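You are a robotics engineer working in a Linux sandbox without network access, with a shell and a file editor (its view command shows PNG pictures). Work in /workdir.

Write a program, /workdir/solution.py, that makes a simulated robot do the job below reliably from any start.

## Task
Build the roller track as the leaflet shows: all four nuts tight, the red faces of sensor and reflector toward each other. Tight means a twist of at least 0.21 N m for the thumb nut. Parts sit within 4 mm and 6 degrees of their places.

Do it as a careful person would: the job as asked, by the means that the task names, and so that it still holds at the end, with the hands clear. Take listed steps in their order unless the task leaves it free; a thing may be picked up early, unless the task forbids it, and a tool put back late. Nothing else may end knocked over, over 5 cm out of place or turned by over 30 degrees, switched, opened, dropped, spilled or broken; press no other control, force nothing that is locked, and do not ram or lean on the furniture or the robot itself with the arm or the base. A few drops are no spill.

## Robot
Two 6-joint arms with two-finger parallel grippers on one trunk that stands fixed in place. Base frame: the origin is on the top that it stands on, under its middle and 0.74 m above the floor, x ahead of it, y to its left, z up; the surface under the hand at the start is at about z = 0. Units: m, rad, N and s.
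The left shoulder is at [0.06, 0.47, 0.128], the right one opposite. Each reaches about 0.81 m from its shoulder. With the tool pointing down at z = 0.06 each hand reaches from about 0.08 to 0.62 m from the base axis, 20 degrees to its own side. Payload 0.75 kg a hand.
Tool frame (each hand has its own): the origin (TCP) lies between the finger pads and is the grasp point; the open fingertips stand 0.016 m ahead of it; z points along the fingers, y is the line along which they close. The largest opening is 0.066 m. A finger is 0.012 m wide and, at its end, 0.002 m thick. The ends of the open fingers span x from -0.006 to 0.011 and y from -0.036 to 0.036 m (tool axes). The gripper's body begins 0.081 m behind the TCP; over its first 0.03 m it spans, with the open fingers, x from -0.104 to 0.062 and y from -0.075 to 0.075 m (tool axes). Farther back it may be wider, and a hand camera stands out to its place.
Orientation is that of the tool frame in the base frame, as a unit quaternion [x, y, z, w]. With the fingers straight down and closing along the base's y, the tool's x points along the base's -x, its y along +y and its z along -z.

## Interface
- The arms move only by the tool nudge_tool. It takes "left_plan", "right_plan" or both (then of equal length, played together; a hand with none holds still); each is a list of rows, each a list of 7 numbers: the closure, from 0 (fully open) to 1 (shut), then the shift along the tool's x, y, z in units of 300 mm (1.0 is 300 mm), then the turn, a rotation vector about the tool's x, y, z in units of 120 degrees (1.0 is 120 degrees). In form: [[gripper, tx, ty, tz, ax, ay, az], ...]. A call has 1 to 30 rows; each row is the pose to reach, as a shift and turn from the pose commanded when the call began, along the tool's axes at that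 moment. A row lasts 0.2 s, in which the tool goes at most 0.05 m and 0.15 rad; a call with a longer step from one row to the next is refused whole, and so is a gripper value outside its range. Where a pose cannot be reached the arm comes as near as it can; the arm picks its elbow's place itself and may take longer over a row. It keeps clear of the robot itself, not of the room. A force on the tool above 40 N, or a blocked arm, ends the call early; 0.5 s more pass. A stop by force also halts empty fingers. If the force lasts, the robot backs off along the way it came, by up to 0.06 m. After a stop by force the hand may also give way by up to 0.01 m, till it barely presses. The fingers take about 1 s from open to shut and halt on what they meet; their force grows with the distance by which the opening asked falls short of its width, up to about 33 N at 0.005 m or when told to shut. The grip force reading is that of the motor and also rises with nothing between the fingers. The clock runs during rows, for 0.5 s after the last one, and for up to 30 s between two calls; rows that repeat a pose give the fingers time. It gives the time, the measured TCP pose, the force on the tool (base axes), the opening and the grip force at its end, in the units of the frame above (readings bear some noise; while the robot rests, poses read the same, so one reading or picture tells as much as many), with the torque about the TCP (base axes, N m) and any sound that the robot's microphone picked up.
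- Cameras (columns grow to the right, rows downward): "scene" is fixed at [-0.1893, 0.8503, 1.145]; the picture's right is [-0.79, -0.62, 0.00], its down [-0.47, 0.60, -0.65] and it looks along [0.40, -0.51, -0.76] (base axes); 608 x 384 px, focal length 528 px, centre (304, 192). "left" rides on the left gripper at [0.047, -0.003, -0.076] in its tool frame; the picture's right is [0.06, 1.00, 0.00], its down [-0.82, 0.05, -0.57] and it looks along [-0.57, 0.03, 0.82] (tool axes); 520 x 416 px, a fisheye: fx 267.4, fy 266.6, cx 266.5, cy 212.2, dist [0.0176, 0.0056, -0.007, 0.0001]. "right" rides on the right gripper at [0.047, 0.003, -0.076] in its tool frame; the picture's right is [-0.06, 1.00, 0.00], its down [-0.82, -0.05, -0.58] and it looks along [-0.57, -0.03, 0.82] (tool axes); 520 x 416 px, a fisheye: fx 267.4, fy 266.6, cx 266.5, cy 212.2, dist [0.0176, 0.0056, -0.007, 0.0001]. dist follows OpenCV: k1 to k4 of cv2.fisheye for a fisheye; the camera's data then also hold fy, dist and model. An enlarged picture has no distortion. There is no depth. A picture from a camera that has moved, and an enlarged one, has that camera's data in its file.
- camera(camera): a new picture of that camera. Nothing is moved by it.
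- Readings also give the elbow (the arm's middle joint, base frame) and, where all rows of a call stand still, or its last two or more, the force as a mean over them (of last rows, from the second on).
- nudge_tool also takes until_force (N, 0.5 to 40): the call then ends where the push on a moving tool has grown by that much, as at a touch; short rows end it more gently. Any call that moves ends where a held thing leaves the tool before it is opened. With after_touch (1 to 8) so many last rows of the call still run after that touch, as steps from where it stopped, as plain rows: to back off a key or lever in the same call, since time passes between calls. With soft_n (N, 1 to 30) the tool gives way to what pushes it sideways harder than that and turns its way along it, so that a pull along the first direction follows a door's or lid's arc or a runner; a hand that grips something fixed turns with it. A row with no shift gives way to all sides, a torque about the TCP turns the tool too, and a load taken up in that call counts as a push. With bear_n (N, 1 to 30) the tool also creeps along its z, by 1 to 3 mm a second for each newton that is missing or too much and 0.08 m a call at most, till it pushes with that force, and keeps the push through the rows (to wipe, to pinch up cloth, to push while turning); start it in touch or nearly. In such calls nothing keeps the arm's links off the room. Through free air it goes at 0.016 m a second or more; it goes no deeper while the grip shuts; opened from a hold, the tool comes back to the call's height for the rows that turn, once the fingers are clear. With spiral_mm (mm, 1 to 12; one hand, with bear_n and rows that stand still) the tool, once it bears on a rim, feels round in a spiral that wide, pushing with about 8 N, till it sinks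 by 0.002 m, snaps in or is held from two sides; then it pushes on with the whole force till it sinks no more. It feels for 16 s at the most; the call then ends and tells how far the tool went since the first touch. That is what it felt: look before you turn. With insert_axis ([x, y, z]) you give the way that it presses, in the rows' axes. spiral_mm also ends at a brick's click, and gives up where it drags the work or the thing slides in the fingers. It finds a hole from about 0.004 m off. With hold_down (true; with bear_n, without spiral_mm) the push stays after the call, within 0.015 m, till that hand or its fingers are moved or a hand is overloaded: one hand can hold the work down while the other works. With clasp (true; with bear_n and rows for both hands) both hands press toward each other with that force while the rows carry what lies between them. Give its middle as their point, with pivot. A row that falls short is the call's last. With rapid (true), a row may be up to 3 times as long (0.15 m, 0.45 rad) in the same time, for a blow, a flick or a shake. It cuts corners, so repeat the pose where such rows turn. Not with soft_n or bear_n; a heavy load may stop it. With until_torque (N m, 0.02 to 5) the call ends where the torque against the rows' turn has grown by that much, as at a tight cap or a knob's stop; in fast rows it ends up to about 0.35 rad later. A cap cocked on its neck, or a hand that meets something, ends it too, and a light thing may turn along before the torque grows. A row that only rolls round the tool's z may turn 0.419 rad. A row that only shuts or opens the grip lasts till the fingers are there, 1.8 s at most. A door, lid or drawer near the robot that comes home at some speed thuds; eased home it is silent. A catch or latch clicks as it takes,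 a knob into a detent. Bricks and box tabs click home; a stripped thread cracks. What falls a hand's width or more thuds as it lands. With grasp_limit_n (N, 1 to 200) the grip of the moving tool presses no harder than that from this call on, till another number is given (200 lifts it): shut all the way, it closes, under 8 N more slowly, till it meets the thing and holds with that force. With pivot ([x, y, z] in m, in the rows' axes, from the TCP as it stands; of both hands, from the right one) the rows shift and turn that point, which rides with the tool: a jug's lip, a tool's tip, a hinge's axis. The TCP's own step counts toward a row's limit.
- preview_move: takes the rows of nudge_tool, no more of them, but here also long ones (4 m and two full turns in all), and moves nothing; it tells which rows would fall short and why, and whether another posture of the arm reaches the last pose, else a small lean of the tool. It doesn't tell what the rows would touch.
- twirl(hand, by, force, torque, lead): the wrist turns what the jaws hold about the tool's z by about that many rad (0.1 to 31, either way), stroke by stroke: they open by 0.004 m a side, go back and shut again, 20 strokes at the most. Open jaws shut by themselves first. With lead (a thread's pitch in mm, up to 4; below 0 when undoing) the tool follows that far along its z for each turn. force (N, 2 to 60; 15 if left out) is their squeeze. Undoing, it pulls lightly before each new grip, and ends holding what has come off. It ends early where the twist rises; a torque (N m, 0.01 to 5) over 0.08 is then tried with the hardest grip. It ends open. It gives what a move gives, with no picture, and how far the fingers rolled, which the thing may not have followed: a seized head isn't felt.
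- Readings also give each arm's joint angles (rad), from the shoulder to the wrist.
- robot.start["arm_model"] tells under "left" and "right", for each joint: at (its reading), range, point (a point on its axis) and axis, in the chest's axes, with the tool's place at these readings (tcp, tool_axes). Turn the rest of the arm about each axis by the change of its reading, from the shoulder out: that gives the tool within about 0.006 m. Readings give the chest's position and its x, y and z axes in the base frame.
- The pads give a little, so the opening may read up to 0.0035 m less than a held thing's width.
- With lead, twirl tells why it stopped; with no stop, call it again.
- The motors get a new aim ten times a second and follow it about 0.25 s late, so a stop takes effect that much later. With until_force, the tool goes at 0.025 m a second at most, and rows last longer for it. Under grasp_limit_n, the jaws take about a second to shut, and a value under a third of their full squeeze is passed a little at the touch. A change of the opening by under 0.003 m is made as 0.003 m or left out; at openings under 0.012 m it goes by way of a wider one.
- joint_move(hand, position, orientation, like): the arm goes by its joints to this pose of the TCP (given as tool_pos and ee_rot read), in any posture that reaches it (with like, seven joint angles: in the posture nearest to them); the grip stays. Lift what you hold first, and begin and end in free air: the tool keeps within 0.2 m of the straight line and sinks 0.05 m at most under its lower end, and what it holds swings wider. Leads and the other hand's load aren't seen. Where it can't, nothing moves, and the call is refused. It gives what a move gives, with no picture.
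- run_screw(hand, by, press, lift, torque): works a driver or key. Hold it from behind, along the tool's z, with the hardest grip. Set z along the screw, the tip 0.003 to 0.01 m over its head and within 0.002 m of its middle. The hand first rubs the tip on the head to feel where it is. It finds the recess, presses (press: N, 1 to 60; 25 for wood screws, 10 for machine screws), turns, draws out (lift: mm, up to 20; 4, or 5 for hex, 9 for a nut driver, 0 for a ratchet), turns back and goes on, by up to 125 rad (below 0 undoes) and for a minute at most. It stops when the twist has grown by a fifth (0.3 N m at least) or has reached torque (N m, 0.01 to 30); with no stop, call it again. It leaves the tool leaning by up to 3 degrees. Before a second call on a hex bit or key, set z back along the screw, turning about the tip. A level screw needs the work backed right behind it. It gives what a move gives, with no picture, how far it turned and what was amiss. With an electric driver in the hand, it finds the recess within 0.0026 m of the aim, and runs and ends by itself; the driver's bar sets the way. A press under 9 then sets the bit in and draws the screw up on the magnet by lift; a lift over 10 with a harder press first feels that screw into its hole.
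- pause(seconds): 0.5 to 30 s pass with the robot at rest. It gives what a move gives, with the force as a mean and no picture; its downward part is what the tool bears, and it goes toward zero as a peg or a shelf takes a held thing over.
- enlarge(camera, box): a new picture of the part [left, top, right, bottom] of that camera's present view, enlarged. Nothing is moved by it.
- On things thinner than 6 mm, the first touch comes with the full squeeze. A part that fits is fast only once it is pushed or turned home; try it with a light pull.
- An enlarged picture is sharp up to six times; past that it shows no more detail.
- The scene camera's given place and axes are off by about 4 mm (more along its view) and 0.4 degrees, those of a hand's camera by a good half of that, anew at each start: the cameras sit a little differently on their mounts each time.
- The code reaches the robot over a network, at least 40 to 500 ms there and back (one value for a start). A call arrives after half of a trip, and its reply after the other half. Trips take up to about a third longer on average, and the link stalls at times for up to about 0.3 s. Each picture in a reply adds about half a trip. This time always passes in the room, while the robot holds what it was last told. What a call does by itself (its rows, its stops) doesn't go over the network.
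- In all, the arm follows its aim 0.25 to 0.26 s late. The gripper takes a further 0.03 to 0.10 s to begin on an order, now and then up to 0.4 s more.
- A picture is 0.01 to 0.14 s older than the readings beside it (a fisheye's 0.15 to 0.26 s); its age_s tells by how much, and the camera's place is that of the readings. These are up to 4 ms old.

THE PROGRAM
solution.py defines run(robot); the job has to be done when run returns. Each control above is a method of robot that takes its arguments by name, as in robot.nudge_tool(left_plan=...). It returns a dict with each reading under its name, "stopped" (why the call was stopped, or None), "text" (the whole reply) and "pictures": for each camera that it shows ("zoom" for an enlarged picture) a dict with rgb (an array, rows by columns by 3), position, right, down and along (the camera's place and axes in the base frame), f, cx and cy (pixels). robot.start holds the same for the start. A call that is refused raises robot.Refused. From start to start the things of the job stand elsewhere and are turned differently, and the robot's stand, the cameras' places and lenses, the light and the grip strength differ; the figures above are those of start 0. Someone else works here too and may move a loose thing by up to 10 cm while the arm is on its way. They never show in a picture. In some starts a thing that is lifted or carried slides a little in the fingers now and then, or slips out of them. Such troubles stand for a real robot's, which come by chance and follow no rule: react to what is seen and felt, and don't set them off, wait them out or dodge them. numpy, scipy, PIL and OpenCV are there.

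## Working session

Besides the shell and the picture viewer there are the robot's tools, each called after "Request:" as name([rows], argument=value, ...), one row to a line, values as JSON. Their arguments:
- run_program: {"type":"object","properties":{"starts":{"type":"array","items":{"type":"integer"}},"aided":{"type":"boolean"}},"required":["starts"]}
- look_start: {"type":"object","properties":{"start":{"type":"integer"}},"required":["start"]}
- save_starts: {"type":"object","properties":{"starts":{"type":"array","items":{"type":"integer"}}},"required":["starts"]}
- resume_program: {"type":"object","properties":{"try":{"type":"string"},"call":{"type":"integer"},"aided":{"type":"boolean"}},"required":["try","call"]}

Start 0 reads:
time_s: 0.0
left_tool_pos: [0.297, 0.1923, 0.2849]
left_ee_rot: [0.002, 1.0, 0.004, -0.004]
left_contact_force: [0.4, -0.4, 1.5]
left_moment: [-0.01, 0.04, 0.0]
left_opening: 0.0659
left_gripper_force: 0.1
left_joint angles: [0.864, 0.047, 0.0, 1.323, 0.002, 1.784, 0.86]
left_elbow: [0.1079, 0.4141, 0.425]
right_tool_pos: [0.3318, -0.1197, 0.2426]
right_ee_rot: [-0.003, 1.0, -0.007, -0.005]
right_contact_force: [-1.0, -0.2, -0.7]
right_moment: [0.05, 0.0, 0.01]
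right_opening: 0.0659
right_gripper_force: 0.0
right_joint angles: [0.911, 0.319, 0.0, 1.089, 0.0, 1.751, 0.906]
right_elbow: [0.1518, -0.3509, 0.3939]
chest position: [-0.0, -0.0001, 0.128]
chest axes: [[1.0, 0.0, 0.0], [0.0, 1.0, 0.0], [0.0, 0.0, 1.0]]
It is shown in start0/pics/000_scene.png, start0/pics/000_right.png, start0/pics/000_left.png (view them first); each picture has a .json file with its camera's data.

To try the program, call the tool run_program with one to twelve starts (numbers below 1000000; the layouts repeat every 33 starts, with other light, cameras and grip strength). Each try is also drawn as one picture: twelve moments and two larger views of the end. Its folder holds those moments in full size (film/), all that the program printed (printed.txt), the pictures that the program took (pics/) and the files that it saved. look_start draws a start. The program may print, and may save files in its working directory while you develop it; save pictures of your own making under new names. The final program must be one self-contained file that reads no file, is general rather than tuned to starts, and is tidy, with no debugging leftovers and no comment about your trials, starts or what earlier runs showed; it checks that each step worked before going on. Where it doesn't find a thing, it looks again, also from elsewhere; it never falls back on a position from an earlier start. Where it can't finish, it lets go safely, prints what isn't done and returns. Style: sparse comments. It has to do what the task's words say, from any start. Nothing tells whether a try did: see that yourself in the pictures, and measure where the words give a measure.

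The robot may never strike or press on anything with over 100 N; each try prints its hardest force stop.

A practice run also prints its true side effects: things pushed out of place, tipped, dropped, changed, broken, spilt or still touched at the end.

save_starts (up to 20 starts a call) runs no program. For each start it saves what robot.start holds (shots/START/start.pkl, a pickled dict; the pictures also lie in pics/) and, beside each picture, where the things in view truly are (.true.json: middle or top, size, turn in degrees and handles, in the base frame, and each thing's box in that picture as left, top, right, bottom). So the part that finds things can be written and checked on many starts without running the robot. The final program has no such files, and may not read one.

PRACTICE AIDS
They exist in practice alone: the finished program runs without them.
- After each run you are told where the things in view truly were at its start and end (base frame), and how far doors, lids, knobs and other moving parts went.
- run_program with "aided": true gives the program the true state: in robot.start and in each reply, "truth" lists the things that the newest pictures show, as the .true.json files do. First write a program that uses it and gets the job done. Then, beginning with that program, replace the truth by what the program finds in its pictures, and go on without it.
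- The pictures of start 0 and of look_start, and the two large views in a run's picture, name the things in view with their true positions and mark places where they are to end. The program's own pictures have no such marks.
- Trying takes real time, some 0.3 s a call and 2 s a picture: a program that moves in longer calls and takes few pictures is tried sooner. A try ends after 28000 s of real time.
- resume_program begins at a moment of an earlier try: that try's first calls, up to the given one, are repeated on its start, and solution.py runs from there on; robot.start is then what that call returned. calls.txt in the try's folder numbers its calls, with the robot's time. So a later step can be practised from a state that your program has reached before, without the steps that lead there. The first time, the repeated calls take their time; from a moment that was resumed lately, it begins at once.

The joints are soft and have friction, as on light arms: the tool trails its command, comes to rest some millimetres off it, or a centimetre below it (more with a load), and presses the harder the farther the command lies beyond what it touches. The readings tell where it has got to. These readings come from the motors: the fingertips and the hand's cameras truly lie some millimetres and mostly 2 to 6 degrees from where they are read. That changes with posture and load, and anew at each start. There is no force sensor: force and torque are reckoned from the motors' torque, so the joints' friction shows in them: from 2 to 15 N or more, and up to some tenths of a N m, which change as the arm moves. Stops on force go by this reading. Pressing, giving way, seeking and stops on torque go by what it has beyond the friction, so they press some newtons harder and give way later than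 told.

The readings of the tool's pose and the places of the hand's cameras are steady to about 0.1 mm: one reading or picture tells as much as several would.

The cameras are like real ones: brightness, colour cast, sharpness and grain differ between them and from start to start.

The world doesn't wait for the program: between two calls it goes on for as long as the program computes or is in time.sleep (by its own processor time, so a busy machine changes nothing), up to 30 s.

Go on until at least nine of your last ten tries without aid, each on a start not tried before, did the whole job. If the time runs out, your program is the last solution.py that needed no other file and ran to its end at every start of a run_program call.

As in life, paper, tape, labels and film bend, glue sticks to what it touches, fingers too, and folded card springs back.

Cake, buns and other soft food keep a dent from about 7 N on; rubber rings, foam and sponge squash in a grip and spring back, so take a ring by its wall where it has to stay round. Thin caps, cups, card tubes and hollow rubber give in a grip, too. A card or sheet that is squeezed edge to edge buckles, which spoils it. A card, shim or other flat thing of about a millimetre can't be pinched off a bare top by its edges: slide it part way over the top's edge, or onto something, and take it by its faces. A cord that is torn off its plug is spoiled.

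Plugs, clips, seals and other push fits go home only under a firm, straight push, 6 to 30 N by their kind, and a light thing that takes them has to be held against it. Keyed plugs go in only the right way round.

```bash
cd /workdir; ls -laR . | head -50; cat start0/pics/*.json; nproc; free -g; python3 -c "import sys; print(sys.version)"; pip list 2>/dev/null
```

```text
.:
total 16
drwxr-xr-x  4 agent agent 4096 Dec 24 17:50 .
drwxr-xr-x 22 root  root  4096 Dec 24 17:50 ..
drwxr-xr-x  2 agent agent 4096 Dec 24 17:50 pics
drwxr-xr-x  3 agent agent 4096 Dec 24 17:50 start0

./pics:
total 8
drwxr-xr-x 2 agent agent 4096 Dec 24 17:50 .
drwxr-xr-x 4 agent agent 4096 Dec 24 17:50 ..

./start0:
total 12
drwxr-xr-x 3 agent agent 4096 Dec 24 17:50 .
drwxr-xr-x 4 agent agent 4096 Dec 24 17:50 ..
drwxr-xr-x 2 agent agent 4096 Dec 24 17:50 pics

./start0/pics:
total 1028
drwxr-xr-x 2 agent agent   4096 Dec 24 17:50 .
drwxr-xr-x 3 agent agent   4096 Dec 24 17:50 ..
-rw-r--r-- 1 agent agent    272 Jan  1  1970 000_left.json
-rw-r--r-- 1 agent agent 358883 Jan  1  1970 000_left.png
-rw-r--r-- 1 agent agent    275 Jan  1  1970 000_right.json
-rw-r--r-- 1 agent agent 341719 Jan  1  1970 000_right.png
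-rw-r--r-- 1 agent agent    198 Jan  1  1970 000_scene.json
-rw-r--r-- 1 agent agent 326393 Jan  1  1970 000_scene.png
{"position": [0.2506, 0.189, 0.3598], "right": [-0.0559, 0.9984, 0.0078], "down": [0.8223, 0.0416, 0.5676], "along": [0.5664, 0.0381, -0.8232], "f": 267.4, "cx": 266.5, "cy": 212.2, "fy": 266.6, "dist": [0.0176, 0.0056, -0.007, 0.0001], "model": "fisheye", "age_s": 0.173}{"position": [0.285, -0.1156, 0.3184], "right": [0.0548, 0.9984, -0.0166], "down": [0.8228, -0.0358, 0.5672], "along": [0.5657, -0.0447, -0.8234], "f": 267.4, "cx": 266.5, "cy": 212.2, "fy": 266.6, "dist": [0.0176, 0.0056, -0.007, 0.0001], "model": "fisheye", "age_s": 0.177}{"position": [-0.1893, 0.8503, 1.145], "right": [-0.7876, -0.6162, 0.0], "down": [-0.4677, 0.5977, -0.6511], "along": [0.4012, -0.5128, -0.759], "f": 527.5, "cx": 304.0, "cy": 192.0, "age_s": 0.025}2
               total        used        free      shared  buff/cache   available
Mem:               3           0           3           0           0           3
Swap:              0           0           0
3.13.15 (main, Aug  5 2026, 12:25:43) [GCC 15.3.0]
```

View /workdir/start0/pics/000_scene.png

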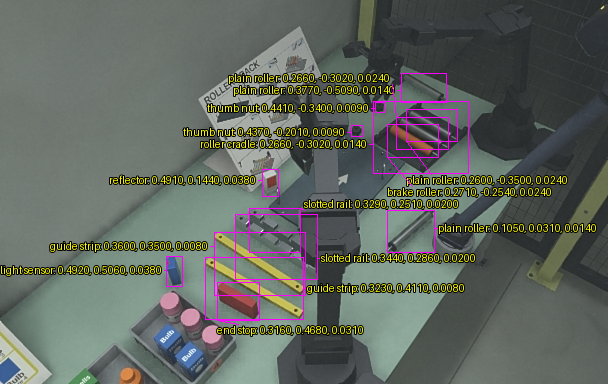

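View /workdir/start0/pics/000_right.png

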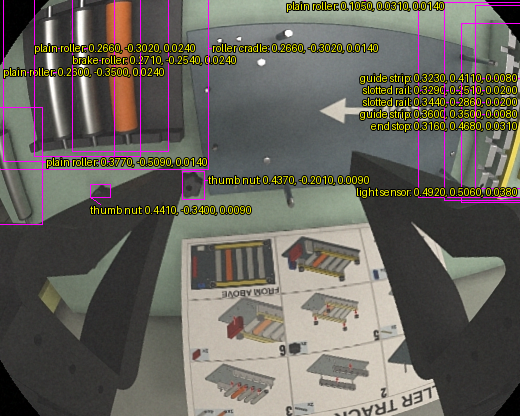

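View /workdir/start0/pics/000_left.png

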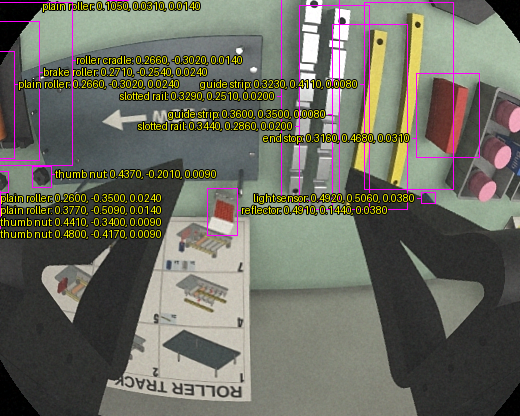

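Request:
save_starts(starts=[0,1,2,3,4,5,6,7,8,9,10,11])

```text
shots/0: start.pkl, pics/000_scene.true.json, pics/000_right.true.json, pics/000_left.true.json
shots/1: start.pkl, pics/000_scene.true.json, pics/000_right.true.json, pics/000_left.true.json
shots/2: start.pkl, pics/000_scene.true.json, pics/000_right.true.json, pics/000_left.true.json
shots/3: start.pkl, pics/000_scene.true.json, pics/000_right.true.json, pics/000_left.true.json
shots/4: start.pkl, pics/000_scene.true.json, pics/000_right.true.json, pics/000_left.true.json
shots/5: start.pkl, pics/000_scene.true.json, pics/000_right.true.json, pics/000_left.true.json
shots/6: start.pkl, pics/000_scene.true.json, pics/000_right.true.json, pics/000_left.true.json
shots/7: start.pkl, pics/000_scene.true.json, pics/000_right.true.json, pics/000_left.true.json
shots/8: start.pkl, pics/000_scene.true.json, pics/000_right.true.json, pics/000_left.true.json
shots/9: start.pkl, pics/000_scene.true.json, pics/000_right.true.json, pics/000_left.true.json
shots/10: start.pkl, pics/000_scene.true.json, pics/000_right.true.json, pics/000_left.true.json
shots/11: start.pkl, pics/000_scene.true.json, pics/000_right.true.json, pics/000_left.true.json
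```

Request:
look_start(start=1)

```text
time_s: 0.0
left_tool_pos: [0.3481, 0.0576, 0.2423]
left_ee_rot: [0.003, 1.0, 0.006, -0.004]
left_contact_force: [-0.5, 1.6, -1.6]
left_moment: [0.02, -0.06, 0.03]
left_opening: 0.0661
left_gripper_force: 0.0
left_joint angles: [0.962, 0.639, 0.0, 0.56, 0.0, 1.958, 0.956]
left_elbow: [0.1899, 0.284, 0.3329]
right_tool_pos: [0.2859, -0.2077, 0.2866]
right_ee_rot: [-0.003, 1.0, -0.005, -0.004]
right_contact_force: [0.6, -0.3, 0.5]
right_moment: [0.06, 0.01, 0.02]
right_opening: 0.0661
right_gripper_force: 0.0
right_joint angles: [0.86, -0.016, 0.0, 1.395, 0.0, 1.778, 0.855]
right_elbow: [0.0961, -0.4289, 0.429]
chest position: [-0.0, -0.0001, 0.1281]
chest axes: [[1.0, 0.0, 0.0], [0.0, 1.0, 0.0], [0.0, 0.0, 1.0]]
pictures: runs/002_start1/pics/000_scene.png, runs/002_start1/pics/000_right.png, runs/002_start1/pics/000_left.png
```

```bash
cd /workdir; ls -R shots/0 runs; cat shots/0/pics/000_scene.true.json; echo; python3 -c "
import pickle
d=pickle.load(open('shots/0/start.pkl','rb'))
for k,v in d.items():
    if k=='pictures':
        for c,p in v.items(): print(c,{a:(b if a!='rgb' else b.shape) for a,b in p.items()})
    else: print(k,repr(v))
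"; python3 -c "import cv2,scipy,numpy,PIL; print(cv2.__version__,scipy.__version__,numpy.__version__,PIL.__version__)"; python3 -c "import matplotlib"; python3 -c "import torch"; python3 -c "import numba"; which gcc g++
```

```text
runs:
002_start1

runs/002_start1:
pics

runs/002_start1/pics:
000_left.json
000_left.png
000_right.json
000_right.png
000_scene.json
000_scene.png

shots/0:
pics
start.pkl

shots/0/pics:
000_left.json
000_left.png
000_left.true.json
000_right.json
000_right.png
000_right.true.json
000_scene.json
000_scene.png
000_scene.true.json
{"time_s": 0.0, "things": [{"name": "slotted rail", "centre": [0.329, 0.251, 0.02], "size": [0.28, 0.018, 0.04], "yaw": 0.0, "tilt": 0, "foot_top_z": [0.0, 0.04], "box": [249, 208, 300, 252]}, {"name": "guide strip", "centre": [0.36, 0.35, 0.008], "size": [0.28, 0.018, 0.016], "yaw": 2.0, "tilt": 0, "foot_top_z": [0.0, 0.016], "box": [214, 232, 305, 295]}, {"name": "slotted rail", "centre": [0.344, 0.286, 0.02], "size": [0.28, 0.018, 0.04], "yaw": 1.0, "tilt": 0, "foot_top_z": [0.0, 0.04], "box": [235, 214, 317, 279]}, {"name": "guide strip", "centre": [0.323, 0.411, 0.008], "size": [0.28, 0.018, 0.016], "yaw": 6.0, "tilt": 0, "foot_top_z": [0.0, 0.016], "box": [205, 257, 303, 319]}, {"name": "plain roller", "centre": [0.26, -0.35, 0.024], "size": [0.028, 0.188, 0.028], "yaw": -96.0, "tilt": 0, "foot_top_z": [0.01, 0.038], "box": [406, 109, 457, 141]}, {"name": "plain roller", "centre": [0.377, -0.509, 0.014], "size": [0.028, 0.188, 0.028], "yaw": 81.0, "tilt": 0, "foot_top_z": [0.0, 0.028], "box": [401, 73, 446, 102]}, {"name": "plain roller", "centre": [0.105, 0.031, 0.014], "size": [0.028, 0.188, 0.028], "yaw": 171.0, "tilt": 161, "foot_top_z": [-0.004, 0.032], "box": [387, 210, 434, 252]}, {"name": "brake roller",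 "centre": [0.271, -0.254, 0.024], "size": [0.028, 0.188, 0.028], "yaw": -96.0, "tilt": 0, "foot_top_z": [0.01, 0.038], "box": [387, 124, 438, 157]}, {"name": "plain roller", "centre": [0.266, -0.302, 0.024], "size": [0.028, 0.188, 0.028], "yaw": -96.0, "tilt": 0, "foot_top_z": [0.01, 0.038], "box": [396, 117, 448, 149]}, {"name": "light sensor", "centre": [0.492, 0.506, 0.038], "size": [0.034, 0.022, 0.075], "yaw": 142.0, "tilt": 0, "foot_top_z": [0.0, 0.075], "box": [166, 256, 182, 286]}, {"name": "reflector", "centre": [0.491, 0.144, 0.038], "size": [0.034, 0.022, 0.075], "yaw": 67.0, "tilt": 0, "foot_top_z": [0.0, 0.075], "box": [262, 169, 278, 196]}, {"name": "end stop", "centre": [0.316, 0.468, 0.031], "size": [0.02, 0.1, 0.062], "yaw": 98.0, "tilt": 0, "foot_top_z": [0.0, 0.062], "box": [217, 282, 259, 320]}, {"name": "thumb nut", "centre": [0.441, -0.34, 0.009], "size": [0.032, 0.032, 0.018], "yaw": -122.0, "tilt": 0, "foot_top_z": [0.0, 0.018], "box": [375, 102, 384, 112]}, {"name": "thumb nut", "centre": [0.437, -0.201, 0.009], "size": [0.032, 0.032, 0.018], "yaw": 154.0, "tilt": 0, "foot_top_z": [0.0, 0.018], "box": [351, 125, 362, 136]}, {"name": "thumb nut", "centre": [0.48, -0.417, 0.009], "size": [0.032, 0.032, 0.018], "yaw": 19.0, "tilt": 0, "foot_top_z": [0.0, 0.018]}, {"name": "roller cradle", "centre": [0.266, -0.302, 0.014], "size": [0.23, 0.19, 0.027], "yaw": -96.0, "tilt": 0, "foot_top_z": [0.0, 0.027], "box": [373, 101, 468, 173]}]}
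stopped None
text 'time_s: 0.0\nleft_tool_pos: [0.297, 0.1923, 0.2849]\nleft_ee_rot: [0.002, 1.0, 0.004, -0.004]\nleft_contact_force: [0.4, -0.4, 1.5]\nleft_moment: [-0.01, 0.04, 0.0]\nleft_opening: 0.0659\nleft_gripper_force: 0.1\nleft_joint angles: [0.864, 0.047, 0.0, 1.323, 0.002, 1.784, 0.86]\nleft_elbow: [0.1079, 0.4141, 0.425]\nright_tool_pos: [0.3318, -0.1197, 0.2426]\nright_ee_rot: [-0.003, 1.0, -0.007, -0.005]\nright_contact_force: [-1.0, -0.2, -0.7]\nright_moment: [0.05, 0.0, 0.01]\nright_opening: 0.0659\nright_gripper_force: 0.0\nright_joint angles: [0.911, 0.319, 0.0, 1.089, 0.0, 1.751, 0.906]\nright_elbow: [0.1518, -0.3509, 0.3939]\nchest position: [-0.0, -0.0001, 0.128]\nchest axes: [[1.0, 0.0, 0.0], [0.0, 1.0, 0.0], [0.0, 0.0, 1.0]]'
time_s 0.0
left_tool_pos [0.297, 0.1923, 0.2849]
left_ee_rot [0.002, 1.0, 0.004, -0.004]
left_contact_force [0.4, -0.4, 1.5]
left_moment [-0.01, 0.04, 0.0]
left_opening 0.0659
left_gripper_force 0.1
left_joint angles [0.864, 0.047, 0.0, 1.323, 0.002, 1.784, 0.86]
left_elbow [0.1079, 0.4141, 0.425]
right_tool_pos [0.3318, -0.1197, 0.2426]
right_ee_rot [-0.003, 1.0, -0.007, -0.005]
right_contact_force [-1.0, -0.2, -0.7]
right_moment [0.05, 0.0, 0.01]
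right_opening 0.0659
right_gripper_force 0.0
right_joint angles [0.911, 0.319, 0.0, 1.089, 0.0, 1.751, 0.906]
right_elbow [0.1518, -0.3509, 0.3939]
chest position [-0.0, -0.0001, 0.128]
chest axes [[1.0, 0.0, 0.0], [0.0, 1.0, 0.0], [0.0, 0.0, 1.0]]
scene {'position': array([-0.1893,  0.8503,  1.145 ]), 'right': array([-0.7876, -0.6162,  0.    ]), 'down': array([-0.4677,  0.5977, -0.6511]), 'along': array([ 0.4012, -0.5128, -0.759 ]), 'f': 527.5, 'cx': 304.0, 'cy': 192.0, 'age_s': 0.025, 'rgb': (384, 608, 3)}
right {'position': array([ 0.285 , -0.1156,  0.3184]), 'right': array([ 0.0548,  0.9984, -0.0166]), 'down': array([ 0.8228, -0.0358,  0.5672]), 'along': array([ 0.5657, -0.0447, -0.8234]), 'f': 267.4, 'cx': 266.5, 'cy': 212.2, 'fy': 266.6, 'dist': array([ 0.0176,  0.0056, -0.007 ,  0.0001]), 'model': 'fisheye', 'age_s': 0.177, 'rgb': (416, 520, 3)}
left {'position': array([0.2506, 0.189 , 0.3598]), 'right': array([-0.0559,  0.9984,  0.0078]), 'down': array([0.8223, 0.0416, 0.5676]), 'along': array([ 0.5664,  0.0381, -0.8232]), 'f': 267.4, 'cx': 266.5, 'cy': 212.2, 'fy': 266.6, 'dist': array([ 0.0176,  0.0056, -0.007 ,  0.0001]), 'model': 'fisheye', 'age_s': 0.173, 'rgb': (416, 520, 3)}
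arm_model {'left': {'at': [0.86376, 0.04677, 0.0, 1.32366, 0.00192, 1.78408, 0.85975], 'range': [[-3.05433, 3.05433], [-1.81514, 1.22173], [0.0, 0.0], [0.03491, 3.10669], [-3.05433, 3.05433], [-1.8326, 2.19911], [-3.05433, 3.05433]], 'point': [[0.06, 0.47, -0.048], [0.06, 0.47, 0.0], [0.06, 0.47, 0.0], [0.1077, 0.4141, 0.2969], [0.2351, 0.2651, 0.3367], [0.2987, 0.1906, 0.3567], [0.2977, 0.1915, 0.2519]], 'axis': [[0.0, 0.0, -1.0], [0.7603, 0.6496, 0.0], [0.0, 0.0, 0.0], [0.7603, 0.6496, 0.0], [-0.6366, 0.7451, -0.1991], [0.7605, 0.6493, -0.0018], [0.0097, -0.0086, 0.9999]], 'slides': [False, False, False, False, False, False, False], 'tcp': [0.2969, 0.1923, 0.1569], 'tool_axes': [[-1.0, 0.0035, 0.009], [0.0036, 1.0, 0.0086], [-0.0089, 0.0086, -0.9999]]}, 'right': {'at': [0.91141, 0.31992, 0.0, 1.08978, -0.0007, 1.74969, 0.9053], 'range': [[-3.05433, 3.05433], [-1.81514, 1.22173], [0.0, 0.0], [0.03491, 3.10669], [-3.05433, 3.05433], [-1.8326, 2.19911], [-3.05433, 3.05433]], 'point': [[0.06, -0.47, -0.048], [0.06, -0.47, 0.0], [0.06, -0.47, 0.0], [0.1524, -0.3507, 0.2661], [0.2734, -0.1947, 0.2981], [0.3338, -0.1167, 0.3142], [0.3328, -0.1182, 0.2095]], 'axis': [[0.0, 0.0, 1.0], [-0.7904, 0.6126, 0.0], [0.0, 0.0, 0.0], [-0.7904, 0.6126, 0.0], [0.6047, 0.7802, 0.1603], [-0.7903, 0.6127, -0.0007], [-0.0104, -0.0146, -0.9998]], 'slides': [False, False, False, False, False, False, False], 'tcp': [0.3318, -0.1196, 0.1145], 'tool_axes': [[-0.9999, -0.0051, 0.0097], [-0.0052, 0.9999, -0.0145], [-0.0096, -0.0146, -0.9998]]}}
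4.12.0 1.16.1 2.3.5 12.3.0Traceback (most recent call last):
  File "<string>", line 1, in <module>
    import matplotlib
ModuleNotFoundError: No module named 'matplotlib'
Traceback (most recent call last):
  File "<string>", line 1, in <module>
    import torch
ModuleNotFoundError: No module named 'torch'
Traceback (most recent call last):
  File "<string>", line 1, in <module>
    import numba
ModuleNotFoundError: No module named 'numba'
which: no gcc in (/usr/local/sbin:/usr/local/bin:/usr/sbin:/usr/bin:/sbin:/bin)
which: no g++ in (/usr/local/sbin:/usr/local/bin:/usr/sbin:/usr/bin:/sbin:/bin)
```

View /workdir/runs/002_start1/pics/000_scene.png

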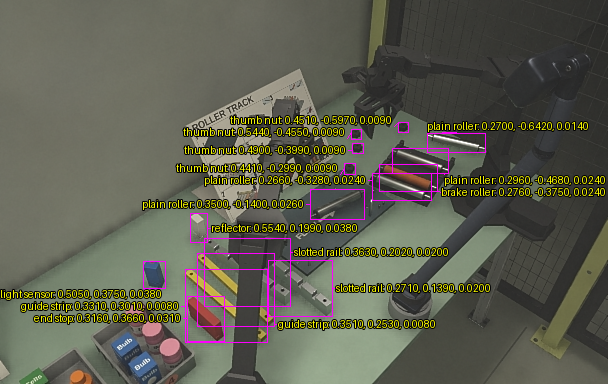

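```bash
cd /workdir; mkdir -p v; cat > show.py <<'E'
import sys,pickle,cv2,numpy as np
ims=[]
for s in range(12):
    d=pickle.load(open(f'shots/{s}/start.pkl','rb'))
    ims.append(d['scene']['rgb'][...,::-1])
for k in range(3):
    a=ims[4*k:4*k+4]
    im=np.vstack([np.hstack(a[:2]),np.hstack(a[2:])])
    cv2.imwrite(f'v/scenes{k}.png',cv2.resize(im,None,fx=1.5,fy=1.5,interpolation=cv2.INTER_CUBIC))
E
python3 show.py
```

```text
Traceback (most recent call last):
  File "/workdir/show.py", line 5, in <module>
    ims.append(d['scene']['rgb'][...,::-1])
               ~^^^^^^^^^
KeyError: 'scene'
```

View /workdir/v/scenes0.png

```text
The path /workdir/v/scenes0.png does not exist. Please provide a valid path.
```

```bash
cd /workdir; sed -i "s/d\['scene'\]/d['pictures']['scene']/" show.py; python3 show.py
```

```text
(no output)
```

View /workdir/v/scenes0.png

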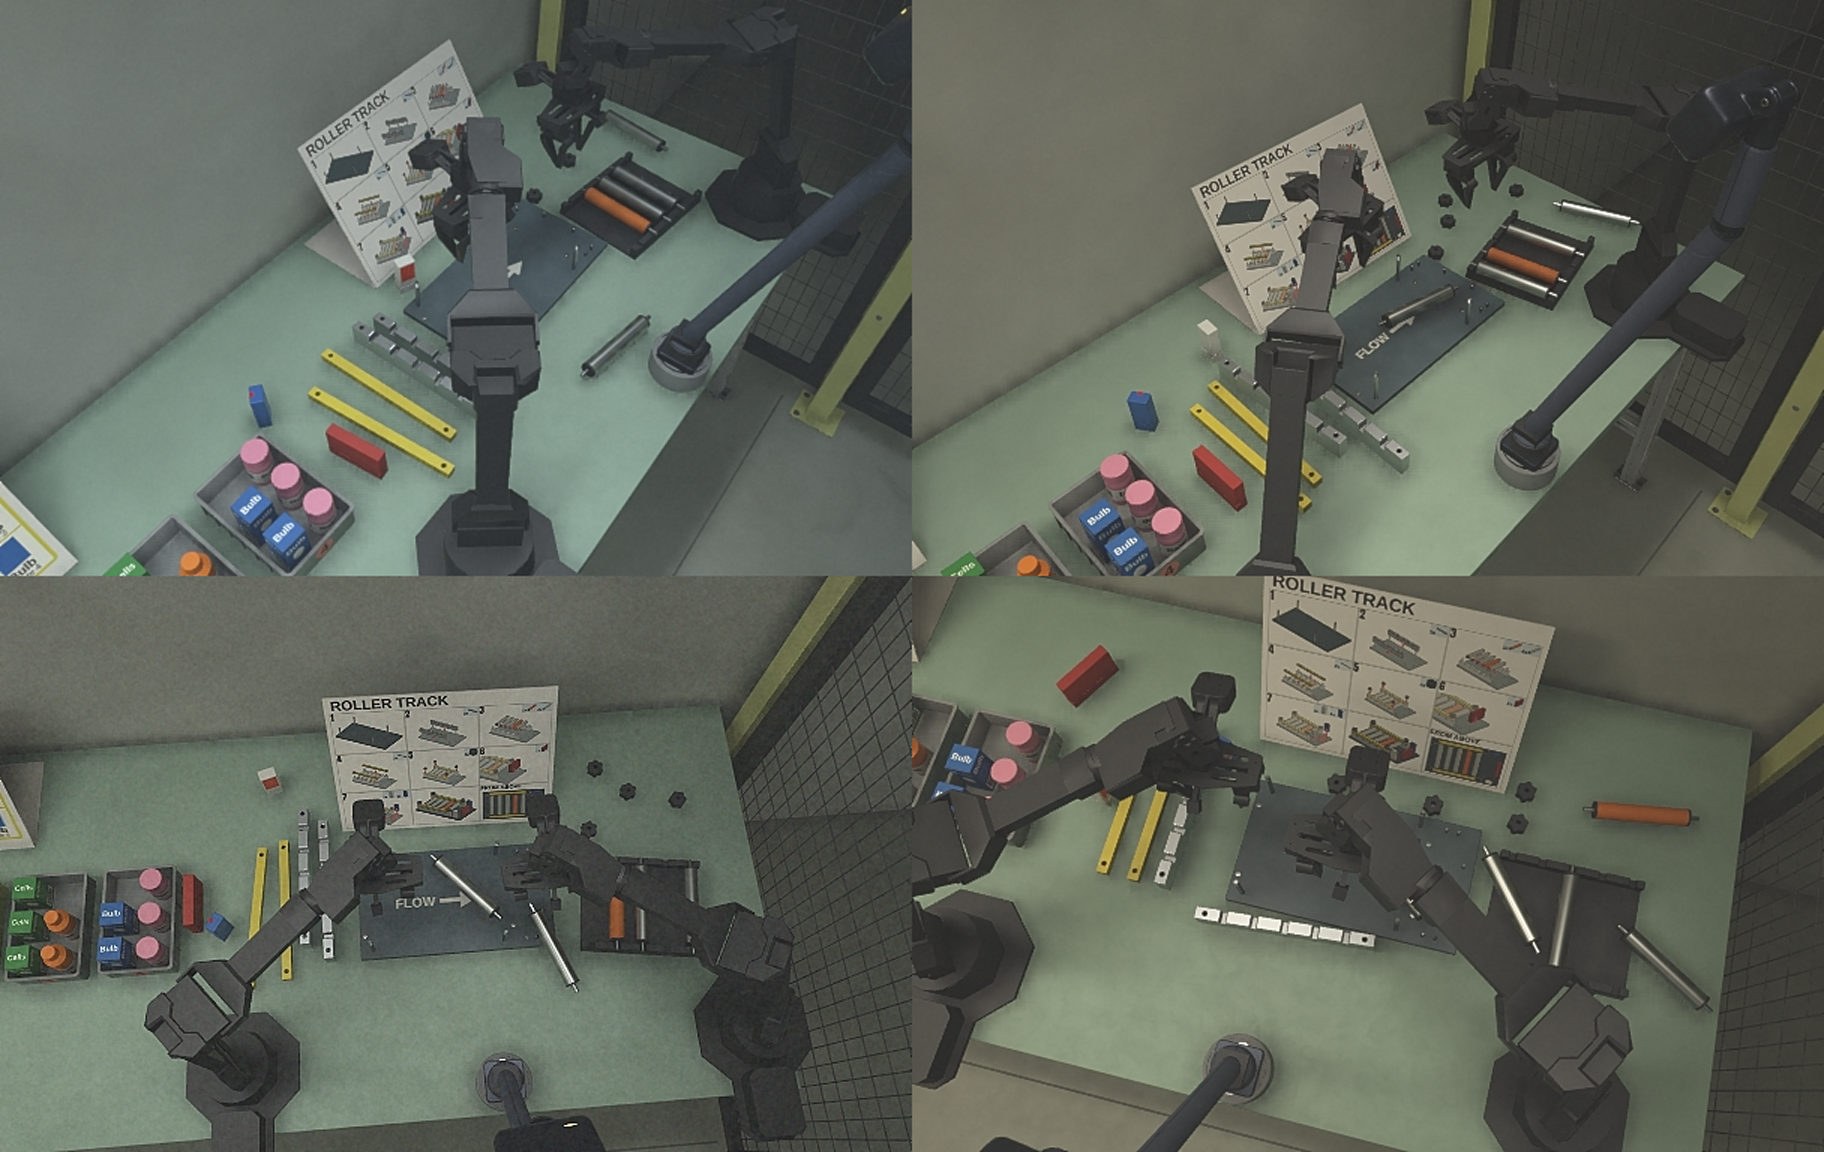

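View /workdir/v/scenes1.png

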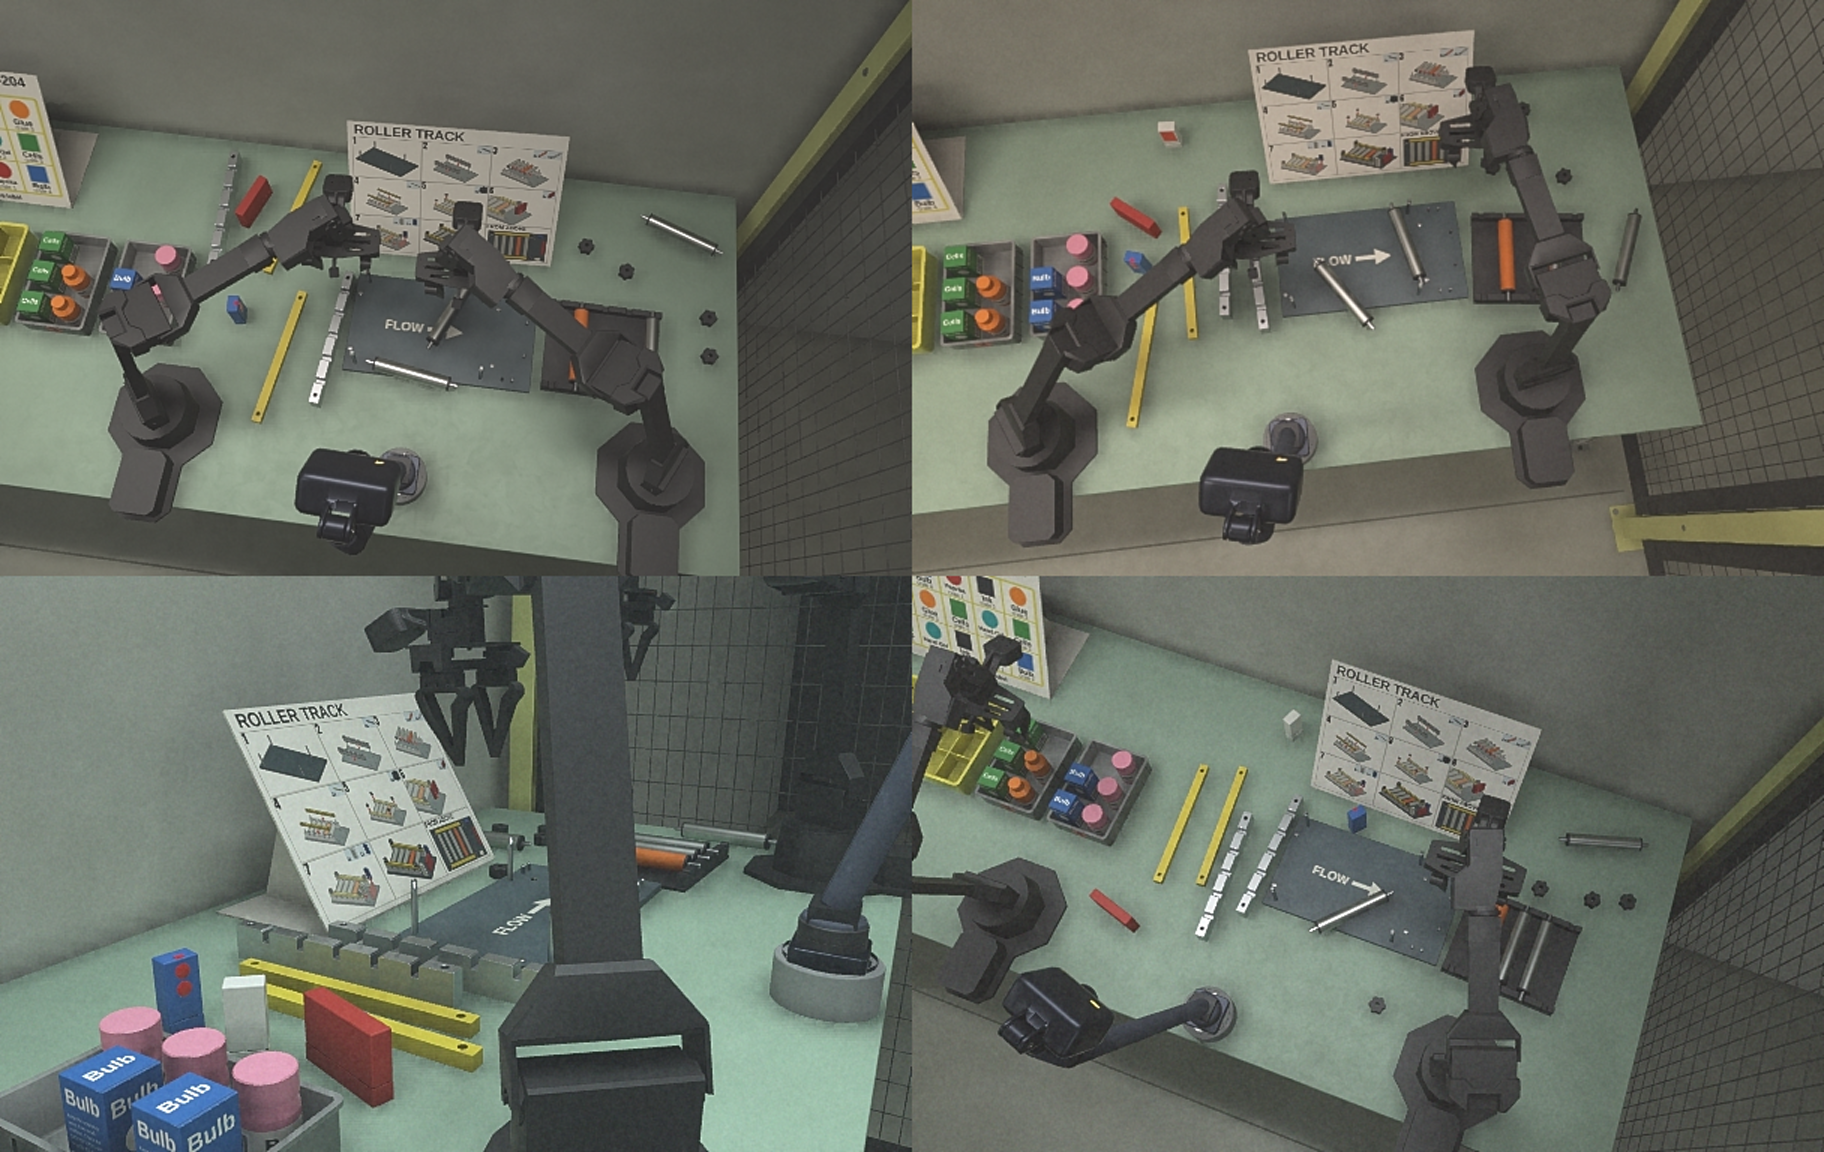

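View /workdir/v/scenes2.png

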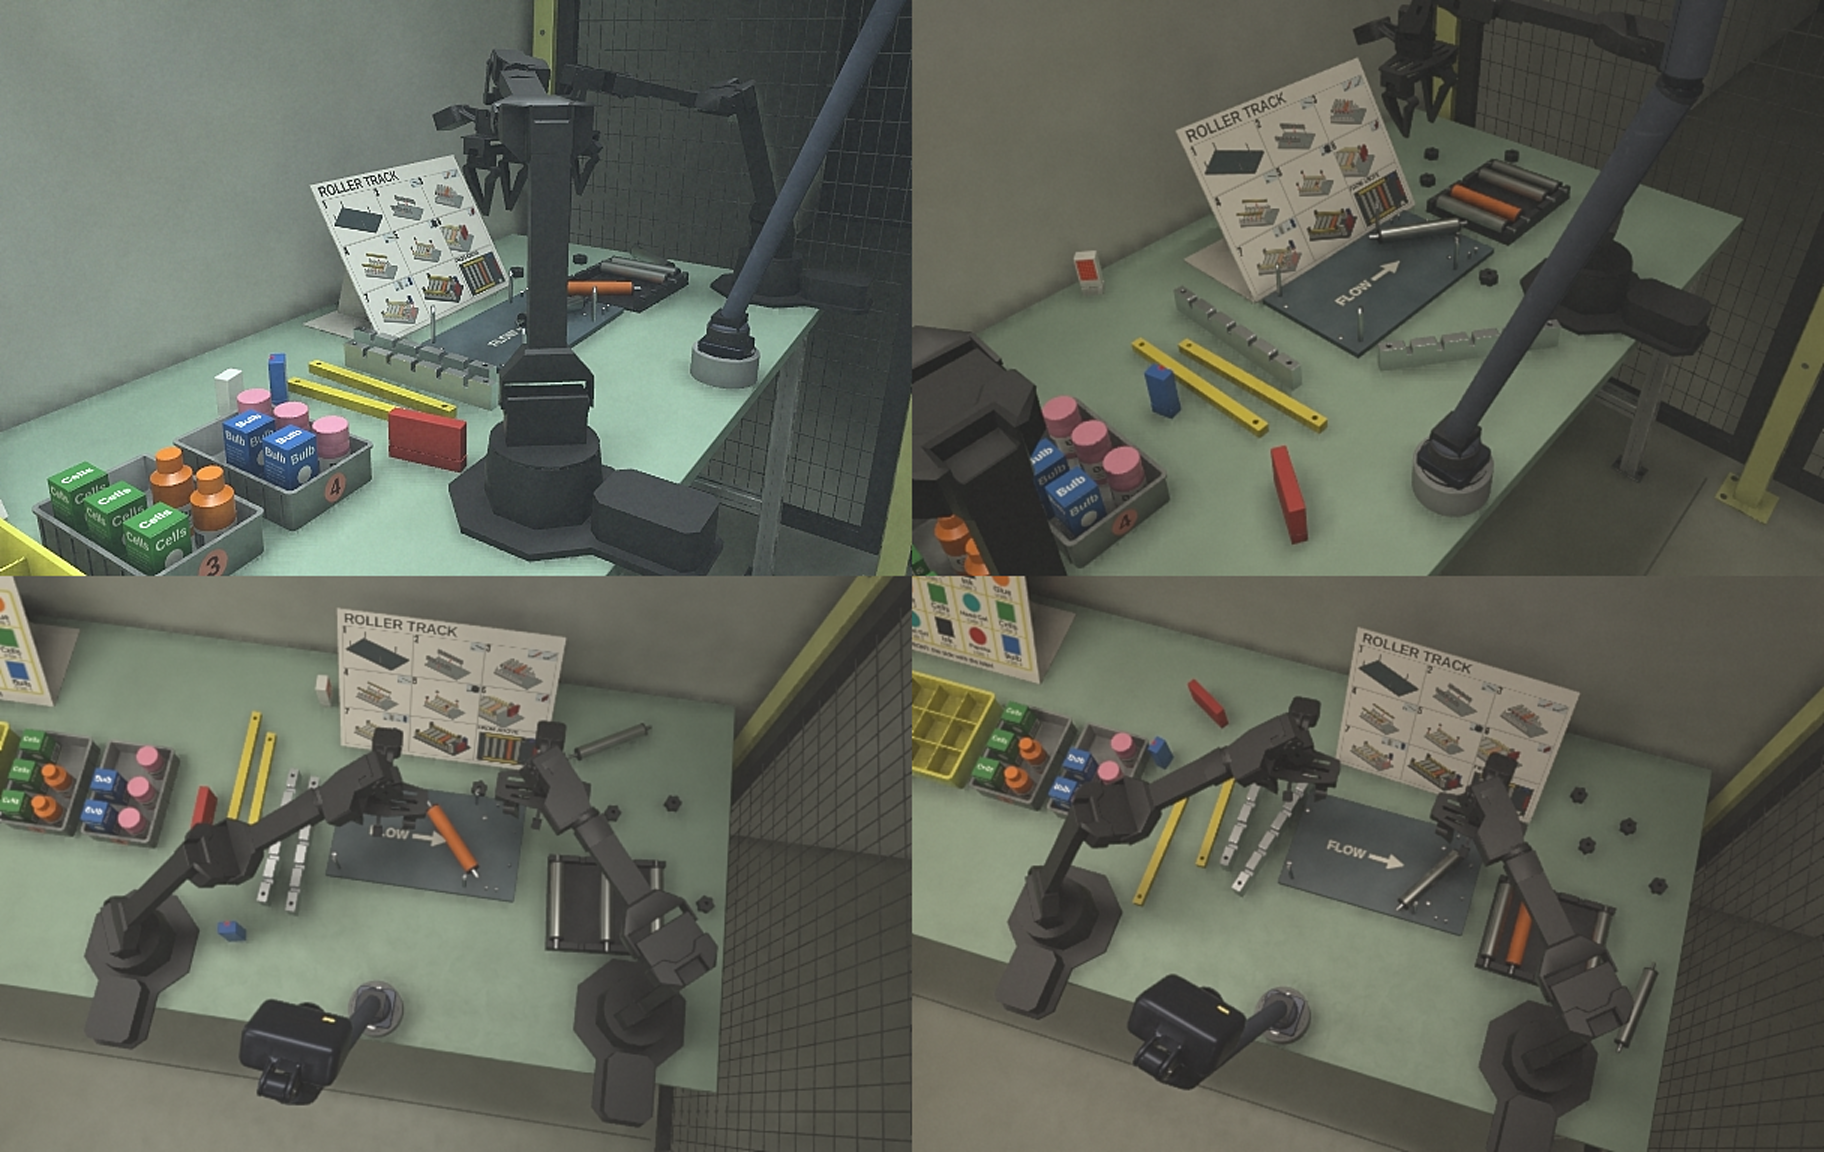

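Request:
save_starts(starts=[12,13,14,15,16,17,18,19,20,21,22,23,24,25,26,27,28,29,30,31])

```text
shots/12: start.pkl, pics/000_scene.true.json, pics/000_right.true.json, pics/000_left.true.json
shots/13: start.pkl, pics/000_scene.true.json, pics/000_right.true.json, pics/000_left.true.json
shots/14: start.pkl, pics/000_scene.true.json, pics/000_right.true.json, pics/000_left.true.json
shots/15: start.pkl, pics/000_scene.true.json, pics/000_right.true.json, pics/000_left.true.json
shots/16: start.pkl, pics/000_scene.true.json, pics/000_right.true.json, pics/000_left.true.json
shots/17: start.pkl, pics/000_scene.true.json, pics/000_right.true.json, pics/000_left.true.json
shots/18: start.pkl, pics/000_scene.true.json, pics/000_right.true.json, pics/000_left.true.json
shots/19: start.pkl, pics/000_scene.true.json, pics/000_right.true.json, pics/000_left.true.json
shots/20: start.pkl, pics/000_scene.true.json, pics/000_right.true.json, pics/000_left.true.json
shots/21: start.pkl, pics/000_scene.true.json, pics/000_right.true.json, pics/000_left.true.json
shots/22: start.pkl, pics/000_scene.true.json, pics/000_right.true.json, pics/000_left.true.json
shots/23: start.pkl, pics/000_scene.true.json, pics/000_right.true.json, pics/000_left.true.json
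shots/24: start.pkl, pics/000_scene.true.json, pics/000_right.true.json, pics/000_left.true.json
shots/25: start.pkl, pics/000_scene.true.json, pics/000_right.true.json, pics/000_left.true.json
shots/26: start.pkl, pics/000_scene.true.json, pics/000_right.true.json, pics/000_left.true.json
shots/27: start.pkl, pics/000_scene.true.json, pics/000_right.true.json, pics/000_left.true.json
shots/28: start.pkl, pics/000_scene.true.json, pics/000_right.true.json, pics/000_left.true.json
shots/29: start.pkl, pics/000_scene.true.json, pics/000_right.true.json, pics/000_left.true.json
shots/30: start.pkl, pics/000_scene.true.json, pics/000_right.true.json, pics/000_left.true.json
shots/31: start.pkl, pics/000_scene.true.json, pics/000_right.true.json, pics/000_left.true.json
```

```bash
cd /workdir; cat > solution.py <<'E'
import numpy as np, cv2
def run(robot):
    print([a for a in dir(robot) if not a.startswith('_')])
    print({k:v for k,v in robot.start.items() if k=='truth'})
    boxes=[[228,72,308,132],[262,72,342,132],[296,72,376,132],[228,110,308,170],[262,100,342,160]]
    for i,b in enumerate([[225,0,330,66],[280,0,385,66],[330,20,435,86],[225,55,330,121],[280,55,385,121],[320,85,425,151]]):
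        r=robot.enlarge(camera='scene',box=b)
        print(r['text'],{k:(v if k!='rgb' else v.shape) for k,v in r['pictures']['zoom'].items()})
E
```

```text
(no output)
```

Request:
run_program(starts=[3], aided=true)

```text
start 3: the program ran to its end; ended at 2 s after 6 calls; force stops 0; side effects: none; picture: runs/004_start3/film.png
truly, at the start (base frame, m): slotted rail middle [0.22, -0.011, 0.02], turned 94.0 degrees; guide strip middle [0.38, 0.249, 0.008], turned 0.0 degrees; slotted rail middle [0.38, 0.197, 0.02], turned 0.0 degrees; guide strip middle [0.38, 0.301, 0.008], turned 0.0 degrees; plain roller middle [0.351, -0.343, 0.02], turned -52.0 degrees; plain roller middle [0.299, -0.593, 0.017], turned -32.0 degrees; plain roller middle [0.339, -0.156, 0.026], turned -39.0 degrees; brake roller middle [0.542, -0.522, 0.014], turned -172.0 degrees; plain roller middle [0.333, -0.428, 0.024], turned -90.0 degrees; light sensor middle [0.471, 0.16, 0.038], turned -18.0 degrees; reflector middle [0.37, 0.339, 0.038], turned 178.0 degrees; end stop middle [0.559, 0.429, 0.031], turned 61.0 degrees; thumb nut middle [0.477, -0.027, 0.009], turned 25.0 degrees; thumb nut middle [0.479, -0.331, 0.009], turned -15.0 degrees; thumb nut middle [0.478, -0.19, 0.009], turned 53.0 degrees; thumb nut middle [0.537, -0.334, 0.009], turned -66.0 degrees
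truly, at the end (base frame, m): slotted rail middle [0.22, -0.011, 0.02], turned 94.0 degrees; guide strip middle [0.38, 0.249, 0.008], turned 0.0 degrees; slotted rail middle [0.38, 0.197, 0.02], turned 0.0 degrees; guide strip middle [0.38, 0.301, 0.008], turned 0.0 degrees; plain roller middle [0.351, -0.343, 0.02], turned -52.0 degrees; plain roller middle [0.299, -0.593, 0.017], turned -32.0 degrees; plain roller middle [0.339, -0.156, 0.026], turned -39.0 degrees; brake roller middle [0.542, -0.522, 0.014], turned -172.0 degrees; plain roller middle [0.333, -0.428, 0.024], turned -90.0 degrees; light sensor middle [0.471, 0.16, 0.038], turned -18.0 degrees; reflector middle [0.37, 0.339, 0.038], turned 178.0 degrees; end stop middle [0.559, 0.429, 0.031], turned 61.0 degrees; thumb nut middle [0.477, -0.027, 0.009], turned 25.0 degrees; thumb nut middle [0.479, -0.331, 0.009], turned -15.0 degrees; thumb nut middle [0.478, -0.19, 0.009], turned 53.0 degrees; thumb nut middle [0.537, -0.334, 0.009], turned -66.0 degrees
9, 0.429, 0.031], 'size': [0.02, 0.1, 0.062], 'yaw': 61.0, 'tilt': 0, 'foot_top_z': [0.0, 0.062]}, {'name': 'thumb nut', 'centre': [0.477, -0.027, 0.009], 'size': [0.032, 0.032, 0.018], 'yaw': 25.0, 'tilt': 0, 'foot_top_z': [0.0, 0.018]}, {'name': 'thumb nut', 'centre': [0.479, -0.331, 0.009], 'size': [0.032, 0.032, 0.018], 'yaw': -15.0, 'tilt': 0, 'foot_top_z': [0.0, 0.018]}, {'name': 'thumb nut', 'centre': [0.478, -0.19, 0.009], 'size': [0.032, 0.032, 0.018], 'yaw': 53.0, 'tilt': 0, 'foot_top_z': [0.0, 0.018]}, {'name': 'thumb nut', 'centre': [0.537, -0.334, 0.009], 'size': [0.032, 0.032, 0.018], 'yaw': -66.0, 'tilt': 0, 'foot_top_z': [0.0, 0.018]}]}
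5.79 times; it has an f, cx and cy of its own {'position': array([ 0.0098, -0.1947,  1.235 ]), 'right': array([ 0.2277, -0.9737,  0.    ]), 'down': array([-0.937 , -0.2191, -0.2722]), 'along': array([ 0.2651,  0.062 , -0.9622]), 'f': 3054.6, 'cx': 457.4, 'cy': 1111.8, 'age_s': 0.028, 'rgb': (384, 608, 3)}
5.79 times; it has an f, cx and cy of its own {'position': array([ 0.0098, -0.1947,  1.235 ]), 'right': array([ 0.2277, -0.9737,  0.    ]), 'down': array([-0.937 , -0.2191, -0.2722]), 'along': array([ 0.2651,  0.062 , -0.9622]), 'f': 3054.6, 'cx': 139.0, 'cy': 1111.8, 'age_s': 0.049, 'rgb': (384, 608, 3)}
5.79 times; it has an f, cx and cy of its own {'position': array([ 0.0098, -0.1947,  1.235 ]), 'right': array([ 0.2277, -0.9737,  0.    ]), 'down': array([-0.937 , -0.2191, -0.2722]), 'along': array([ 0.2651,  0.062 , -0.9622]), 'f': 3054.6, 'cx': -150.6, 'cy': 996.9, 'age_s': 0.053, 'rgb': (384, 608, 3)}
5.79 times; it has an f, cx and cy of its own {'position': array([ 0.0098, -0.1947,  1.235 ]), 'right': array([ 0.2277, -0.9737,  0.    ]), 'down': array([-0.937 , -0.2191, -0.2722]), 'along': array([ 0.2651,  0.062 , -0.9622]), 'f': 3054.6, 'cx': 457.4, 'cy': 794.2, 'age_s': 0.024, 'rgb': (384, 608, 3)}
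5.79 times; it has an f, cx and cy of its own {'position': array([ 0.0098, -0.1947,  1.235 ]), 'right': array([ 0.2277, -0.9737,  0.    ]), 'down': array([-0.937 , -0.2191, -0.2722]), 'along': array([ 0.2651,  0.062 , -0.9622]), 'f': 3054.6, 'cx': 139.0, 'cy': 794.2, 'age_s': 0.045, 'rgb': (384, 608, 3)}
5.79 times; it has an f, cx and cy of its own {'position': array([ 0.0098, -0.1947,  1.235 ]), 'right': array([ 0.2277, -0.9737,  0.    ]), 'down': array([-0.937 , -0.2191, -0.2722]), 'along': array([ 0.2651,  0.062 , -0.9622]), 'f': 3054.6, 'cx': -92.6, 'cy': 620.5, 'age_s': 0.036, 'rgb': (384, 608, 3)}
```

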